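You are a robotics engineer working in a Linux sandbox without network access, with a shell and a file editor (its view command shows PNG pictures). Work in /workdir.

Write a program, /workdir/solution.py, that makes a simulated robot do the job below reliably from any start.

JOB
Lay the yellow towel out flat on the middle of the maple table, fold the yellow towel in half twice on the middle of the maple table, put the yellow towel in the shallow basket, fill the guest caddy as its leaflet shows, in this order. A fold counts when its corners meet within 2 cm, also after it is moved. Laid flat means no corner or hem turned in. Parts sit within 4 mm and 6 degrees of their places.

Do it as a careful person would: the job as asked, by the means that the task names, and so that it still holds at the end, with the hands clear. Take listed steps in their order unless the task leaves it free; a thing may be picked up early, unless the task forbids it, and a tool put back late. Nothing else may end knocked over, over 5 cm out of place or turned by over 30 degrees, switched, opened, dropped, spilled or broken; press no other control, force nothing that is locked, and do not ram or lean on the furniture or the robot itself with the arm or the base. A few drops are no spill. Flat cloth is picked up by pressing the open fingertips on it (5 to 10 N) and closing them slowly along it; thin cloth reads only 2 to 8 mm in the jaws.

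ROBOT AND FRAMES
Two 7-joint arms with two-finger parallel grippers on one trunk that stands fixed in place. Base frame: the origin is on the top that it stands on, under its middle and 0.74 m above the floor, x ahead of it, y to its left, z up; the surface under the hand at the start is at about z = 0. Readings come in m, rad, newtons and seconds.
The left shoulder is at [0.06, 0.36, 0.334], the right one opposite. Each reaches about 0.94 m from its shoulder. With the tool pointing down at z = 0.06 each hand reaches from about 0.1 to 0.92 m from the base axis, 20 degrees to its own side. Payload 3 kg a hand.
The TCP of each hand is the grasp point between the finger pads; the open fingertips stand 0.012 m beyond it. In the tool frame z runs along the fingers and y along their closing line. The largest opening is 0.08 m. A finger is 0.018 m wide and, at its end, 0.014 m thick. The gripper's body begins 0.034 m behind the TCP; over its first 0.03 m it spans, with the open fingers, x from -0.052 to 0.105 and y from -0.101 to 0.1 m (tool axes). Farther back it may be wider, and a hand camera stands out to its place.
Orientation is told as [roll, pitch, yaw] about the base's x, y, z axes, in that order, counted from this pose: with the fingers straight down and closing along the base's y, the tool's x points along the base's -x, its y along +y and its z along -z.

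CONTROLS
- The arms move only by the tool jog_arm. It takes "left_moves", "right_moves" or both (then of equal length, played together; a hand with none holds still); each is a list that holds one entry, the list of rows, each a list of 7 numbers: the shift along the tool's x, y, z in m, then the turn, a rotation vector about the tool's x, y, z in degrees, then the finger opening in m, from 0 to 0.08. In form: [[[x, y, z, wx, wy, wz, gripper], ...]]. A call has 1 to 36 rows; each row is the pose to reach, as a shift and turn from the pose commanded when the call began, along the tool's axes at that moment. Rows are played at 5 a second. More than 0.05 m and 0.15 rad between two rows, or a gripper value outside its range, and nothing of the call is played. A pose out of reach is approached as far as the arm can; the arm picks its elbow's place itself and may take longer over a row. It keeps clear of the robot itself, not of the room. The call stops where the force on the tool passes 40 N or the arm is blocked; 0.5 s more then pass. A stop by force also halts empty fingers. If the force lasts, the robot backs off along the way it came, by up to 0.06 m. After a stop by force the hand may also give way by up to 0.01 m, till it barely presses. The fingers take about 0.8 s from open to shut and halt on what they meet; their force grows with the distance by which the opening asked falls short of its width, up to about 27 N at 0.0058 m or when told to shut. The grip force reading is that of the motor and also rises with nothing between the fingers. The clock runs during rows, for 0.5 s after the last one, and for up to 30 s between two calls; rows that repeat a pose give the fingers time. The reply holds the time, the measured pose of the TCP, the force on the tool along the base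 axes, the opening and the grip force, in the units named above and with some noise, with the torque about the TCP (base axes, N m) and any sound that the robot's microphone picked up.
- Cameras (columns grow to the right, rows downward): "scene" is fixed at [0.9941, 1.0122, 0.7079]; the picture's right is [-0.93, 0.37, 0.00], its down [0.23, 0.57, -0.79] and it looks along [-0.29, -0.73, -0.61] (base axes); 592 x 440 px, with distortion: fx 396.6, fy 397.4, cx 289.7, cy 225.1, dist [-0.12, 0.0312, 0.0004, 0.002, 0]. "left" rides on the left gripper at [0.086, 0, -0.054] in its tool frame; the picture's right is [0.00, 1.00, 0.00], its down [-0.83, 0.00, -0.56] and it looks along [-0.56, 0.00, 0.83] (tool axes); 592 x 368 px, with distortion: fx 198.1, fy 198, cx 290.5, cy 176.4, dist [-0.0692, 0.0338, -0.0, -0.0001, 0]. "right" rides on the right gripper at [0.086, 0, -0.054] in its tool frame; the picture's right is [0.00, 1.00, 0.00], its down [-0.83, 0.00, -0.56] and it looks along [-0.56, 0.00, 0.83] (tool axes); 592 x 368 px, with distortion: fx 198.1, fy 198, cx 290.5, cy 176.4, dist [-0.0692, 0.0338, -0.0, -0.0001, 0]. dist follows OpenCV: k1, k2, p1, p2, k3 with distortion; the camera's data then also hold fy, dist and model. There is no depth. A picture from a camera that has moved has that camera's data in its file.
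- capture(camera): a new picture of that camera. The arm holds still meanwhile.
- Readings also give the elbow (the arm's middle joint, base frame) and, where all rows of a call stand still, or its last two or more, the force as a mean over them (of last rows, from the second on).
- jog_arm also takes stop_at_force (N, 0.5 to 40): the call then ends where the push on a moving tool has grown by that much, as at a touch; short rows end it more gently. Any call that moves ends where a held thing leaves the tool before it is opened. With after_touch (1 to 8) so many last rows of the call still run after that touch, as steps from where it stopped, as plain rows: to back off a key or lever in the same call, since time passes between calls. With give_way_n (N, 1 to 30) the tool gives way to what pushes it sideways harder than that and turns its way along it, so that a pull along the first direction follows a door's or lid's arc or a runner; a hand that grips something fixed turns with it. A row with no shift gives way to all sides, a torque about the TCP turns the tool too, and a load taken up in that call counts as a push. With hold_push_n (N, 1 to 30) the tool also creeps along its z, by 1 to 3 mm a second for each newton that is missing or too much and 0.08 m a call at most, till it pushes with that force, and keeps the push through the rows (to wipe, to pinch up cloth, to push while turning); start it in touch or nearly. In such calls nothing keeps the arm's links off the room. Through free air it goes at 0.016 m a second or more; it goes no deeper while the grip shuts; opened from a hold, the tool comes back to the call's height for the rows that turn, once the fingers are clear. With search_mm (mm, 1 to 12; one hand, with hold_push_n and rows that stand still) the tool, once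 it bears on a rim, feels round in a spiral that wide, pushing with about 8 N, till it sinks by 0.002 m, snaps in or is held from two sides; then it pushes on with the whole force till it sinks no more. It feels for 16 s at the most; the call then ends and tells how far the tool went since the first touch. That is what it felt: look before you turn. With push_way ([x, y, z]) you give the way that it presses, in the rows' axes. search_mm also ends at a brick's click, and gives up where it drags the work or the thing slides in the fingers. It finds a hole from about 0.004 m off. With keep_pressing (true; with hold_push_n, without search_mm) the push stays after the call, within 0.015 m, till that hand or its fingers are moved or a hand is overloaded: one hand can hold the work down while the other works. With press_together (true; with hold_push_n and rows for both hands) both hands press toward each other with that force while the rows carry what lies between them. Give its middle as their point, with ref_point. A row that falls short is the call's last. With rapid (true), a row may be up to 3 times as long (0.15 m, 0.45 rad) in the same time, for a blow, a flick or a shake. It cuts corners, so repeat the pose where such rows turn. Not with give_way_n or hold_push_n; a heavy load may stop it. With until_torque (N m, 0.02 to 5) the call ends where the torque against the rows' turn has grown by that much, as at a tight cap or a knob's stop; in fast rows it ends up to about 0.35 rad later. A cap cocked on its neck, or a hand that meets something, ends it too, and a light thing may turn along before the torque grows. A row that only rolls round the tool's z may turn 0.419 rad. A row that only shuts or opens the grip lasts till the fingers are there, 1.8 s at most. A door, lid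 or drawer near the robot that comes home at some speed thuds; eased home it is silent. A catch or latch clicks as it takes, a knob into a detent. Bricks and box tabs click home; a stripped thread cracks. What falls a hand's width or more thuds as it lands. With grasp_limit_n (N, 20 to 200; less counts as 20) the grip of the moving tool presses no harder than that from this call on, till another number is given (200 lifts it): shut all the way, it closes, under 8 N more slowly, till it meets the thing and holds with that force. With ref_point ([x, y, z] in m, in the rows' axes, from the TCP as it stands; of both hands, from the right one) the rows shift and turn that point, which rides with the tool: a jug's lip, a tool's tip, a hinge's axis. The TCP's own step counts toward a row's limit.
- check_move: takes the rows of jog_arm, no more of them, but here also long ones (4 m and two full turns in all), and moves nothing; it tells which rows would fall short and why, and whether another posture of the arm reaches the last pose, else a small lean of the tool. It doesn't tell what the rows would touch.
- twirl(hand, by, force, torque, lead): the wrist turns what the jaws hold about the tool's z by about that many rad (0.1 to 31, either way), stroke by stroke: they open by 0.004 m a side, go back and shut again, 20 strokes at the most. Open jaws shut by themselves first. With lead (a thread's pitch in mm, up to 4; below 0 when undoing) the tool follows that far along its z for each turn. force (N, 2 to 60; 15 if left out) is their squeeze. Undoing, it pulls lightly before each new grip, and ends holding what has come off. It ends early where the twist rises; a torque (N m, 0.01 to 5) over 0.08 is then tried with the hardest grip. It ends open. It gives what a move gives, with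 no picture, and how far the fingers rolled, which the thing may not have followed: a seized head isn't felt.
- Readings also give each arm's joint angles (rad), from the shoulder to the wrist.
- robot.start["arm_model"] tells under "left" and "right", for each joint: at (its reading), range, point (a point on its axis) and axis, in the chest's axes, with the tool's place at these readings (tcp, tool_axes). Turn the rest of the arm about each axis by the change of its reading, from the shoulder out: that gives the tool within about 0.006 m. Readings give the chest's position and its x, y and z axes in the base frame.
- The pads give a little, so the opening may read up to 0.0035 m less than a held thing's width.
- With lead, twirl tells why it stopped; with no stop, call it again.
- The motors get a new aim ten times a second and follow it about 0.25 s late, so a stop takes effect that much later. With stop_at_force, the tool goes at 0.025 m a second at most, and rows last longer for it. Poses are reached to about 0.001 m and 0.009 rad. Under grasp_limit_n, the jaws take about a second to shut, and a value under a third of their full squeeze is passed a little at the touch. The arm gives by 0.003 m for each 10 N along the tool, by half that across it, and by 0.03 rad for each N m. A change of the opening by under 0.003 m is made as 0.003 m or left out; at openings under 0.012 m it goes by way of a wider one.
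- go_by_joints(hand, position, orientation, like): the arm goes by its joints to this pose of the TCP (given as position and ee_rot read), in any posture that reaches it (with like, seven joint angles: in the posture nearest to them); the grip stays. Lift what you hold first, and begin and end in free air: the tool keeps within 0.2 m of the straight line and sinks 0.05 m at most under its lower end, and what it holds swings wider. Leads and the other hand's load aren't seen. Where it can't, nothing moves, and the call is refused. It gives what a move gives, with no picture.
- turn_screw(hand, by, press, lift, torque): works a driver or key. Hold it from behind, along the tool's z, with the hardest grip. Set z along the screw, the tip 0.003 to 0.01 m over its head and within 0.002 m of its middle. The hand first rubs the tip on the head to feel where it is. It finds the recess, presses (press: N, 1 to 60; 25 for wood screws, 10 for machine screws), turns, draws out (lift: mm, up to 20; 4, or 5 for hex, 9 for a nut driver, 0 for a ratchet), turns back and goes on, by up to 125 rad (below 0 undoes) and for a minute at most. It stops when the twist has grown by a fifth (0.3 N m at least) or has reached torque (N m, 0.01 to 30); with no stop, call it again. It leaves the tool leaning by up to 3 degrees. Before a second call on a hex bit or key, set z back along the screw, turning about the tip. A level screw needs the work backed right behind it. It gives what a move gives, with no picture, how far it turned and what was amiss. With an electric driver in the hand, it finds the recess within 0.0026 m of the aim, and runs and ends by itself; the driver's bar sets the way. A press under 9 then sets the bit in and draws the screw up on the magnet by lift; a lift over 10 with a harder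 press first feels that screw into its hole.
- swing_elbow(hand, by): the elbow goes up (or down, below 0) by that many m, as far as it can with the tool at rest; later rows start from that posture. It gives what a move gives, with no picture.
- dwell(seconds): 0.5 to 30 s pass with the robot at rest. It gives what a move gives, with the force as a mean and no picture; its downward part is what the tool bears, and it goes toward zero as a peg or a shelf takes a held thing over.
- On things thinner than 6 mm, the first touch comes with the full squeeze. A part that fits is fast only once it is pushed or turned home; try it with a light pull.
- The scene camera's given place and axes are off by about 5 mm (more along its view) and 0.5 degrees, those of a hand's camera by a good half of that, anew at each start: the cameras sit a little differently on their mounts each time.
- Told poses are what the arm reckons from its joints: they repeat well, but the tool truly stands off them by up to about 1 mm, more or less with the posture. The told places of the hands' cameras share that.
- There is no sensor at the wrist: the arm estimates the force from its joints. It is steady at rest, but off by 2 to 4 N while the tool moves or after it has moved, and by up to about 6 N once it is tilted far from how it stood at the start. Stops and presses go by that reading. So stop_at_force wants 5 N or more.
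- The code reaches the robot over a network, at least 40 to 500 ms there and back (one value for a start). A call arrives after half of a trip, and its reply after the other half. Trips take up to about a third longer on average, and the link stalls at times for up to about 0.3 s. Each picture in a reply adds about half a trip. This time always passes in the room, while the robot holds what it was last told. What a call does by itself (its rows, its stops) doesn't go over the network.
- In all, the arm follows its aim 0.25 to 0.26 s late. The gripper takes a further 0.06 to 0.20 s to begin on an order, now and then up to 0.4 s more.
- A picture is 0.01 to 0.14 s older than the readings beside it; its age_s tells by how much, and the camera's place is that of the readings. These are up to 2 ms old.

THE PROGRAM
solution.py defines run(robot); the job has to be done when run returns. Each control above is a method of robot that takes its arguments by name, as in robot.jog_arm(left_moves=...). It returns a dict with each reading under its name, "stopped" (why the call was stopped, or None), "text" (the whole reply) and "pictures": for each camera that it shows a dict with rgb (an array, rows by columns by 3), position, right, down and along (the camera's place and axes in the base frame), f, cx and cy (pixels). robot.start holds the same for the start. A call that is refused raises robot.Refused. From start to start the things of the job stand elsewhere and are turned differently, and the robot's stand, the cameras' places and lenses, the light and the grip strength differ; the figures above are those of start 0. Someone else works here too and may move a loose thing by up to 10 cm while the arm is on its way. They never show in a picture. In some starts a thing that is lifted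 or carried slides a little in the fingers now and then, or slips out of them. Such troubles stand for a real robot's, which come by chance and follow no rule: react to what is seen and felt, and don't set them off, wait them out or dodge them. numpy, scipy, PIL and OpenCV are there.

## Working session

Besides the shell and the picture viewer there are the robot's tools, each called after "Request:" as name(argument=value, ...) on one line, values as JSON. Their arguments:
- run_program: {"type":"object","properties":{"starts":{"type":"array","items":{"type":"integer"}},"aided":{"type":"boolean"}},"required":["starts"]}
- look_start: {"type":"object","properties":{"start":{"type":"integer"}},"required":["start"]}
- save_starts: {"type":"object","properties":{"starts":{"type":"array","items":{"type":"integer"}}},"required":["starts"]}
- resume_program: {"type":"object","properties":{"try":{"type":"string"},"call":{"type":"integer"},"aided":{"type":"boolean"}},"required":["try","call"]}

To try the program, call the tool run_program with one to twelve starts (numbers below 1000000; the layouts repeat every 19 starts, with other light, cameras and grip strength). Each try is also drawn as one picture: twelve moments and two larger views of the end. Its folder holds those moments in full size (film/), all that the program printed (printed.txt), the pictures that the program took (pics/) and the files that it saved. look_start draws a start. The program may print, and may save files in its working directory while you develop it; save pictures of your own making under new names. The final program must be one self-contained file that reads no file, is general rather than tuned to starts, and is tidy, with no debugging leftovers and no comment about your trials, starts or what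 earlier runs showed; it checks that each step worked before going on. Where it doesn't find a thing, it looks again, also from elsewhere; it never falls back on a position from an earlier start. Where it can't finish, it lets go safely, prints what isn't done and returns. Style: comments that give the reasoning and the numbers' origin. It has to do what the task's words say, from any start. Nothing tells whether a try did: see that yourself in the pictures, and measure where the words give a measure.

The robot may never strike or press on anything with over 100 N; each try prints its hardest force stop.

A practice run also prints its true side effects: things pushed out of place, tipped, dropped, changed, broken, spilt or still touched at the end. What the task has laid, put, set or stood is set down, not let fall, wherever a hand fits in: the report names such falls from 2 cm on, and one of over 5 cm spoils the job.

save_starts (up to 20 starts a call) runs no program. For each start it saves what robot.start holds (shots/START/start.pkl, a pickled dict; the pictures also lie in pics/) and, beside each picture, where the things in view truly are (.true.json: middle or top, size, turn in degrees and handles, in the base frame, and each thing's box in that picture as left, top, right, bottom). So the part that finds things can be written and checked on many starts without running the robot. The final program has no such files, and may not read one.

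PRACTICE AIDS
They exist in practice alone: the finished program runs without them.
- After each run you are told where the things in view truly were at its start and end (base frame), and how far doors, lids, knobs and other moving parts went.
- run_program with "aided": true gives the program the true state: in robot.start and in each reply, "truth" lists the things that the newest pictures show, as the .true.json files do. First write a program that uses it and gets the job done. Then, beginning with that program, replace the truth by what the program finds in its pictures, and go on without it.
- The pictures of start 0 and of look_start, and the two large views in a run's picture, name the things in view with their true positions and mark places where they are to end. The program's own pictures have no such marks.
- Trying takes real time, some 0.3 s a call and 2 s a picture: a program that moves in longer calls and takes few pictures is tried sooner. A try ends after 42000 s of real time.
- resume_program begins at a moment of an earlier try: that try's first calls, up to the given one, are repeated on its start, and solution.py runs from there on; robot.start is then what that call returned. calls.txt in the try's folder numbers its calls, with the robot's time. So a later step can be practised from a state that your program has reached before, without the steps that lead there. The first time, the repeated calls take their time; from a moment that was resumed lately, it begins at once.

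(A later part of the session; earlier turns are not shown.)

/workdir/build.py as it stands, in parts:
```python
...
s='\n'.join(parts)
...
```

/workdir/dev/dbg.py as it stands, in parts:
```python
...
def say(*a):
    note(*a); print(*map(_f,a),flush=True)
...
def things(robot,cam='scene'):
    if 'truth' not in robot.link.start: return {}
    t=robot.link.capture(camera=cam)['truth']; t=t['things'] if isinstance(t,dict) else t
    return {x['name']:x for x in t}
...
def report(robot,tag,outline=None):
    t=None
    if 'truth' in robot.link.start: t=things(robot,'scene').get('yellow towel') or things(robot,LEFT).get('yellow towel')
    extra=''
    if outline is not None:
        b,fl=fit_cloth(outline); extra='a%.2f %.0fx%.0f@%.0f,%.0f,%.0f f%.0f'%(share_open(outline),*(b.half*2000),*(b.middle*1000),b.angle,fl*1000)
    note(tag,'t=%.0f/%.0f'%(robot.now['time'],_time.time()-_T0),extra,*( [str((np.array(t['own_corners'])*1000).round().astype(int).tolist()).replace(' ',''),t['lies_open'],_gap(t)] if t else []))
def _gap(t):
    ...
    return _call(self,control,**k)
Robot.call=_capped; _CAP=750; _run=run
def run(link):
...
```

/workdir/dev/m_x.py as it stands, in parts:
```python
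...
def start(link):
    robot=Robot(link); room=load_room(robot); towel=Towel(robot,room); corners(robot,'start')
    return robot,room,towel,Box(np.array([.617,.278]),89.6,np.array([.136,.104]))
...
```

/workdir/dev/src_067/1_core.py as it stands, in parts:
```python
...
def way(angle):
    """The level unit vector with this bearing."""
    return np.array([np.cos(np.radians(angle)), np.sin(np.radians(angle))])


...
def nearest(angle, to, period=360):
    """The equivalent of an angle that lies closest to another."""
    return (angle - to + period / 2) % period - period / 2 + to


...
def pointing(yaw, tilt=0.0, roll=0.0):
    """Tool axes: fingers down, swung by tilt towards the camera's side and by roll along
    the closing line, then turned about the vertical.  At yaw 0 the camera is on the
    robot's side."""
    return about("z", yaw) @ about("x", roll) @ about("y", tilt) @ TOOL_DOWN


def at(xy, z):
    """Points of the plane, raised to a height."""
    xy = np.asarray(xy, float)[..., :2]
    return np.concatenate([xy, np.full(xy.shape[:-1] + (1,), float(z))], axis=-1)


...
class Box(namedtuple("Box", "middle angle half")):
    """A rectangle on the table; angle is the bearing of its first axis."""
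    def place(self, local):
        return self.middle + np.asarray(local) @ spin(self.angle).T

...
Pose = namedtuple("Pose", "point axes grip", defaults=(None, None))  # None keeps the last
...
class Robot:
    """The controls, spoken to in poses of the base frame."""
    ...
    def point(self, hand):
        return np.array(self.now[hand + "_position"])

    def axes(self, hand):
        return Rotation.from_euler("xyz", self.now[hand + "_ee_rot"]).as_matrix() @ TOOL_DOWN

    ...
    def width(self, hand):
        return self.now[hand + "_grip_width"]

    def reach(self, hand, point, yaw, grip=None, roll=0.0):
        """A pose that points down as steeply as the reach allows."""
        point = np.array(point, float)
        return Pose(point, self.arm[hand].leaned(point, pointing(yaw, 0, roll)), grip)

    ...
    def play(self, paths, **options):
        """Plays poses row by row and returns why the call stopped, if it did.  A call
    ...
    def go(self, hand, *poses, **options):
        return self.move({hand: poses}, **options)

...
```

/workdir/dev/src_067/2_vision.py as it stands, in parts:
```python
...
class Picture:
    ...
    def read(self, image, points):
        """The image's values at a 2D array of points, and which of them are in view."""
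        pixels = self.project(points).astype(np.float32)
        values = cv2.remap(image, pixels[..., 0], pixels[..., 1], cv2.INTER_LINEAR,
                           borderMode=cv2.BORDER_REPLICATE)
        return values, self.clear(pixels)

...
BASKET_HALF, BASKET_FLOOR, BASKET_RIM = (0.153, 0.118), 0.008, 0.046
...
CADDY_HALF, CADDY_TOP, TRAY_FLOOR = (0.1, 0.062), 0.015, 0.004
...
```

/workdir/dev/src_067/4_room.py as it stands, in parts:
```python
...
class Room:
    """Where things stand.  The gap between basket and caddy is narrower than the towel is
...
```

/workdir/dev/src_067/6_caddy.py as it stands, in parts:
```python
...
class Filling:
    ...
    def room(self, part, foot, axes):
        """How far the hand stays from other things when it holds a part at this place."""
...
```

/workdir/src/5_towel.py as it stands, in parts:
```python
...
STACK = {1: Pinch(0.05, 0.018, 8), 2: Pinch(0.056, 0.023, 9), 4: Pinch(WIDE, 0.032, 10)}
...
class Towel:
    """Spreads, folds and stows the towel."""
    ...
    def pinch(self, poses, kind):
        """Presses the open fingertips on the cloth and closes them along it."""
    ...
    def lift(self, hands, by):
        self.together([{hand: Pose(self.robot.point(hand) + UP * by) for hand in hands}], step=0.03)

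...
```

```bash
cd /workdir; cat > dev/m_s_head.txt <<'E'
import fcntl
def pop_variant(name):
    try:
        with open('/workdir/dev/queue_%s.txt'%name,'r+') as f:
            fcntl.flock(f,fcntl.LOCK_EX); L=f.read().splitlines()
            if len(L)>1: f.seek(0); f.truncate(); f.write('\n'.join(L[1:])+'\n')
            return L[0]
    except Exception as e:
        say('no queue',repr(e)[:80]); return 'stow(S)'
class S_: pass
def setup(link):
    robot=Robot(link); S=S_(); t=link.start['time']
    name,mid,ang,bm,ba,ends,ym,edge=_TABLE[min(_TABLE,key=lambda k:abs(k-t))]
    r=Room.__new__(Room); r.robot=robot; B=lambda m,a,h:Box(np.array(m),a,np.array(h))
    r.y_mid,r.edge=ym,edge; r.basket=B(bm,ba,BASKET_HALF); r.homes={}
    r.tray=B([.447,ym-.345],89.,[.11,.075]); r.caddy=B([.636,ym-.4],-179.,CADDY_HALF)
    S.robot,S.room,S.towel,S.name=robot,r,Towel(robot,r),name
    S.box=B(mid,nearest(ang,ends,180),[.104,.072]); S.towel.box,S.towel.ends=S.box,ends
    S.loose=-np.sign(way(S.box.angle)[1]); S.order=None; S.angle=S.box.angle
    show(S,'start'); return S
def show(S,tag,angle=None):
    t=things(S.robot,'scene').get('yellow towel') or things(S.robot,LEFT).get('yellow towel'); C=np.array(t['own_corners'])*1000
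    if S.order is None:
        o=np.argsort(C[:,2]); t,h=o[3],o[2]
        if (t-h)%2==0: h=o[1]
        S.order=[(h+2)%4,(t+2)%4,h,t]
    C=C[S.order]; m=C[1:3,:2].mean(0); a=S.angle if angle is None else angle; u=way(a); v=way(a+90)*S.loose; I=lambda a:' '.join('%d'%round(x) for x in a)
    p=S.robot.point(LEFT)*1000; S.C=C/1000
    say('%s out %s | along %s | z %s | gap %.0f | in %s tcp %.1f w %.1f'%(tag,I((C[:,:2]-m)@v),I((C[:,:2]-m)@u),I(C[:,2]),np.linalg.norm(C[:,None,:2]-C[:,:2],axis=-1).max(),I([(m-p[:2])@u,(m-p[:2])@v]),p[2],S.robot.width(LEFT)*1e3))
def grab(S,inset=.052,side=.040,kind=None,skew=0.,tilt=0.,roll=0.):
    robot,box,kind=S.robot,S.box,kind or STACK[4]; S.kind=kind
    S.spot=S.C[1:3,:2].mean(0)-inset*way(box.angle)-side*S.loose*way(box.angle+90)
    S.yaw=nearest(box.angle+90,robot.yaw(LEFT),180); S.skew=skew*S.loose
    S.towel.pinch({LEFT:Pose(at(S.spot,kind.z),pointing(S.yaw+S.skew,tilt,roll))},kind); show(S,'pinch')
    S.low,S.thick=robot.point(LEFT)[2],robot.width(LEFT)
def unpinch(S,ahead,push=10,share=.5):
    robot=S.robot; point,axes,ahead=robot.point(LEFT),robot.axes(LEFT),at(way(ahead),0)
    robot.play({LEFT:[Pose(point,axes,0.0)]*4+[Pose(point+ahead*(grip-S.thick)*share,axes,grip) for grip in np.r_[np.linspace(S.thick+.003,S.kind.opening,9),S.kind.opening]]},hold_push_n=push)
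    S.towel.lift([LEFT],.08)
def carry(S):
    robot,box,loose,yaw,spot=S.robot,S.box,S.loose,S.yaw,S.spot
    goal=S.goal=box._replace(middle=S.room.basket.middle,angle=nearest(S.room.basket.angle,180,180))
    turn=nearest(goal.angle-box.angle,0)+8*loose; low=S.low+BASKET_FLOOR
    def over(u,z,swing=0):
        ahead=np.sign(way(yaw+turn+90)@way(goal.angle))
        return robot.reach(LEFT,at(goal.place((u,loose*(.026+.2*np.clip(u-.03,-.2,0)))),z),yaw+turn+S.skew,roll=swing*ahead)
    robot.go(LEFT,Pose(at(spot,.06)),Pose(at(spot-.05*way(box.angle),.18)),step=.025); show(S,'up   ')
    robot.go(LEFT,over(-.21,.18),over(-.12,.165),step=.035)
    robot.go(LEFT,over(-.07,.135),over(-.02,.1),over(.046,.075,25),step=.018)
    robot.go(LEFT,over(.041,.058,25),over(.021,low+.004,10),over(.03,low+.002),step=.008)
    S.angle=goal.angle; show(S,'down ')
def stow(S,push=10,share=.5,**k):
    grab(S,**k); carry(S); unpinch(S,S.goal.angle+8*S.loose+S.skew,push,share); show(S,'END  ')
def probe(S,push=10,share=.5,**k):
    grab(S,**k); unpinch(S,S.box.angle+S.skew,push,share); show(S,'undone')
def run(link):
    S=setup(link); v=pop_variant(S.name); say(S.name,v); exec(v,globals(),{'S':S})
E
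cat dev/stow_table.txt dev/m_s_head.txt > dev/m_s.py; sed -i 's/_CAP=750/_CAP=3000/' dev/dbg.py; python3 build.py dev/m_s.py
printf 'stow(S,inset=.055)\n' > dev/queue_405.txt; printf 'stow(S,inset=.055)\n' > dev/queue_412.txt
```

```text
1704 lines
```

Request:
resume_program(try="058_start405", call=159, aided=true)

```text
start 405: the program ran to its end; ended at 368 s after 15 calls; force stops 0; side effects: none; picture: runs/068_start405/film.png
truly, at the start (base frame, m): yellow towel middle [0.537, 0.079, 0.022], its own corners [[0.521, 0.018, 0.003], [0.447, 0.137, 0.004], [0.51, 0.142, 0.041], [0.593, -0.015, 0.003]], 29% lying open; middle of the maple table top [0.46, 0.08, 0.0], turned 90.0 degrees; towel basket top [0.529, 0.389, 0.008], turned 107.0 degrees; bamboo guest caddy middle [0.64, -0.317, 0.008], turned -95.0 degrees; mini shampoo middle [0.408, -0.192, 0.043], turned 90.0 degrees; mini lotion middle [0.408, -0.348, 0.043], turned 90.0 degrees; mini body wash middle [0.408, -0.242, 0.043], turned 90.0 degrees; votive candle middle [0.408, -0.295, 0.025], turned 90.0 degrees; round guest dish middle [0.478, -0.206, 0.015], turned 90.0 degrees; guest cup middle [0.478, -0.336, 0.039], turned 90.0 degrees; round guest soap middle [0.48, -0.273, 0.015], turned 90.0 degrees; gray toiletry tray middle [0.445, -0.27, 0.007], turned 90.0 degrees; guest caddy leaflet middle [0.247, -0.148, 0.133], turned 87.0 degrees; shallow basket middle [0.529, 0.389, 0.023], turned 107.0 degrees; red t-shirt middle [0.347, -0.561, 0.036], its own corners (two of the hem, then the upper outer ends) [[0.426, -0.557, 0.005], [0.354, -0.565, 0.005], [0.298, -0.463, 0.005], [0.402, -0.638, 0.005]], the middle of its top edge [0.263, -0.538, 0.009],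 20% lying open; small wash tub middle [0.35, -0.552, 0.023], turned 90.0 degrees
truly, at the end (base frame, m): yellow towel middle [0.517, 0.38, 0.024], its own corners [[0.505, 0.432, 0.011], [0.425, 0.425, 0.011], [0.423, 0.426, 0.016], [0.414, 0.412, 0.02]], 24% lying open; middle of the maple table top [0.46, 0.08, 0.0], turned 90.0 degrees; towel basket top [0.527, 0.386, 0.008], turned 109.0 degrees; bamboo guest caddy middle [0.64, -0.317, 0.008], turned -95.0 degrees; mini shampoo middle [0.408, -0.192, 0.043], turned 90.0 degrees; mini lotion middle [0.408, -0.348, 0.043], turned 90.0 degrees; mini body wash middle [0.408, -0.242, 0.043], turned 90.0 degrees; votive candle middle [0.408, -0.295, 0.025], turned 90.0 degrees; round guest dish middle [0.478, -0.206, 0.015], turned 90.0 degrees; guest cup middle [0.478, -0.336, 0.039], turned 90.0 degrees; round guest soap middle [0.48, -0.273, 0.015], turned 90.0 degrees; shallow basket middle [0.527, 0.386, 0.023], turned 109.0 degrees; gray toiletry tray middle [0.445, -0.27, 0.007], turned 90.0 degrees; small towel tub middle [0.281, 0.68, 0.023], turned 91.0 degrees; red t-shirt middle [0.347, -0.561, 0.036], its own corners (two of the hem, then the upper outer ends) [[0.426, -0.557, 0.005], [0.354, -0.565, 0.005], [0.298, -0.463, 0.005], [0.402, -0.638, 0.005]], the middle of its top edge [0.263, -0.538, 0.009], 20% lying open; small wash tub middle [0.35, -0.552, 0.023], turned 90.0 degrees
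start out -13 0 0 -8 | along 5 -1 1 10 | z 3 6 12 21 | gap 14 | in 46 47 tcp 149.7 w 45.8
405 stow(S,inset=.055)
pinch out -12 0 0 -13 | along 2 -3 3 6 | z 2 4 9 18 | gap 17 | in 36 39 tcp 26.1 w 20.5
up    out -7 0 0 -14 | along -13 -7 7 14 | z 109 131 139 141 | gap 28 | in 24 40 tcp 173.7 w 19.1
down  out -16 0 0 -13 | along -51 1 -1 10 | z 10 11 17 21 | gap 61 | in 25 43 tcp 41.4 w 14.5
END   out -20 -1 1 -10 | along -79 -1 1 14 | z 11 11 16 20 | gap 93 | in 26 43 tcp 112.1 w 80.0
```

Request:
resume_program(try="058_start412", call=159, aided=true)

```text
start 412: the program ran to its end; ended at 393 s after 15 calls; force stops 0; side effects: none; picture: runs/069_start412/film.png
truly, at the start (base frame, m): yellow towel middle [0.537, 0.179, 0.022], its own corners [[0.521, 0.118, 0.003], [0.447, 0.237, 0.004], [0.51, 0.242, 0.041], [0.593, 0.085, 0.003]], 29% lying open; middle of the maple table top [0.46, 0.18, 0.0], turned 90.0 degrees; towel basket top [0.546, 0.413, 0.008], turned 87.0 degrees; bamboo guest caddy middle [0.634, -0.148, 0.008], turned 111.0 degrees; mini shampoo middle [0.408, -0.092, 0.043], turned 90.0 degrees; mini lotion middle [0.408, -0.248, 0.043], turned 90.0 degrees; mini body wash middle [0.408, -0.142, 0.043], turned 90.0 degrees; votive candle middle [0.408, -0.195, 0.025], turned 90.0 degrees; round guest dish middle [0.478, -0.106, 0.015], turned 90.0 degrees; guest cup middle [0.478, -0.236, 0.039], turned 90.0 degrees; round guest soap middle [0.48, -0.173, 0.015], turned 90.0 degrees; shallow basket middle [0.546, 0.413, 0.023], turned 87.0 degrees; gray toiletry tray middle [0.445, -0.17, 0.007], turned 90.0 degrees
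truly, at the end (base frame, m): yellow towel middle [0.53, 0.431, 0.021], its own corners [[0.431, 0.467, 0.016], [0.448, 0.493, 0.012], [0.446, 0.496, 0.019], [0.441, 0.495, 0.027]], 25% lying open; middle of the maple table top [0.46, 0.18, 0.0], turned 90.0 degrees; towel basket top [0.549, 0.416, 0.008], turned 87.0 degrees; bamboo guest caddy middle [0.634, -0.148, 0.008], turned 111.0 degrees; mini shampoo middle [0.408, -0.092, 0.043], turned 90.0 degrees; mini lotion middle [0.408, -0.248, 0.043], turned 90.0 degrees; mini body wash middle [0.408, -0.142, 0.043], turned 90.0 degrees; votive candle middle [0.408, -0.195, 0.025], turned 90.0 degrees; round guest dish middle [0.478, -0.106, 0.015], turned 90.0 degrees; guest cup middle [0.478, -0.236, 0.039], turned 90.0 degrees; round guest soap middle [0.48, -0.173, 0.015], turned 90.0 degrees; shallow basket middle [0.549, 0.416, 0.023], turned 87.0 degrees; gray toiletry tray middle [0.445, -0.17, 0.007], turned 90.0 degrees; small towel tub middle [0.482, 0.764, 0.023], turned 103.0 degrees; red t-shirt middle [0.347, -0.461, 0.036], its own corners (two of the hem, then the upper outer ends) [[0.426, -0.457, 0.005], [0.354, -0.465, 0.005], [0.298, -0.363, 0.005], [0.402, -0.538, 0.005]], the middle of its top edge [0.263, -0.438, 0.009], 20% lying open; small wash tub middle [0.35, -0.452, 0.023], turned 90.0 degrees
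start out -19 0 0 0 | along 4 -1 1 6 | z 3 3 9 19 | gap 19 | in 47 41 tcp 150.3 w 45.8
412 stow(S,inset=.055)
pinch out -18 0 0 -4 | along 4 -1 1 10 | z 2 3 8 13 | gap 19 | in 23 41 tcp 27.2 w 18.9
up    out -23 0 0 -5 | along 0 -3 3 13 | z 121 141 145 151 | gap 24 | in 19 41 tcp 175.5 w 17.5
down  out -19 0 0 -5 | along 18 -2 2 11 | z 12 15 20 24 | gap 27 | in 18 42 tcp 41.7 w 14.3
END   out -28 -1 1 0 | along 15 -1 1 6 | z 16 12 19 27 | gap 33 | in 45 44 tcp 111.0 w 80.1
```

```bash
cd /workdir; ls -l --time-style=full-iso runs/068* runs/069* | head -30
```

```text
runs/068_start405:
total 1764
-rw-r--r-- 1 agent agent    3323 1970-01-01 00:00:00.000000000 +0000 calls.txt
drwxr-xr-x 2 agent agent    4096 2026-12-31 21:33:13.153554686 +0000 film
-rw-r--r-- 1 agent agent 1695558 1970-01-01 00:00:00.000000000 +0000 film.png
-rw-r--r-- 1 agent agent     573 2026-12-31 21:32:12.797557396 +0000 log.txt
drwxr-xr-x 2 agent agent    4096 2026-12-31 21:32:12.770209270 +0000 pics
-rw-r--r-- 1 agent agent     489 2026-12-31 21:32:12.797557396 +0000 printed.txt
-rw-r--r-- 1 agent agent   88936 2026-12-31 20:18:36.478493793 +0000 solution.py

runs/069_start412:
total 1792
-rw-r--r-- 1 agent agent    3332 1970-01-01 00:00:00.000000000 +0000 calls.txt
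drwxr-xr-x 2 agent agent    4096 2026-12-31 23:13:23.229284780 +0000 film
-rw-r--r-- 1 agent agent 1720737 1970-01-01 00:00:00.000000000 +0000 film.png
-rw-r--r-- 1 agent agent     557 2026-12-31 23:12:15.057287841 +0000 log.txt
drwxr-xr-x 2 agent agent    4096 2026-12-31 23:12:15.042759072 +0000 pics
-rw-r--r-- 1 agent agent     478 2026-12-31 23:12:15.057287841 +0000 printed.txt
-rw-r--r-- 1 agent agent   88936 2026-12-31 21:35:33.677981005 +0000 solution.py
```

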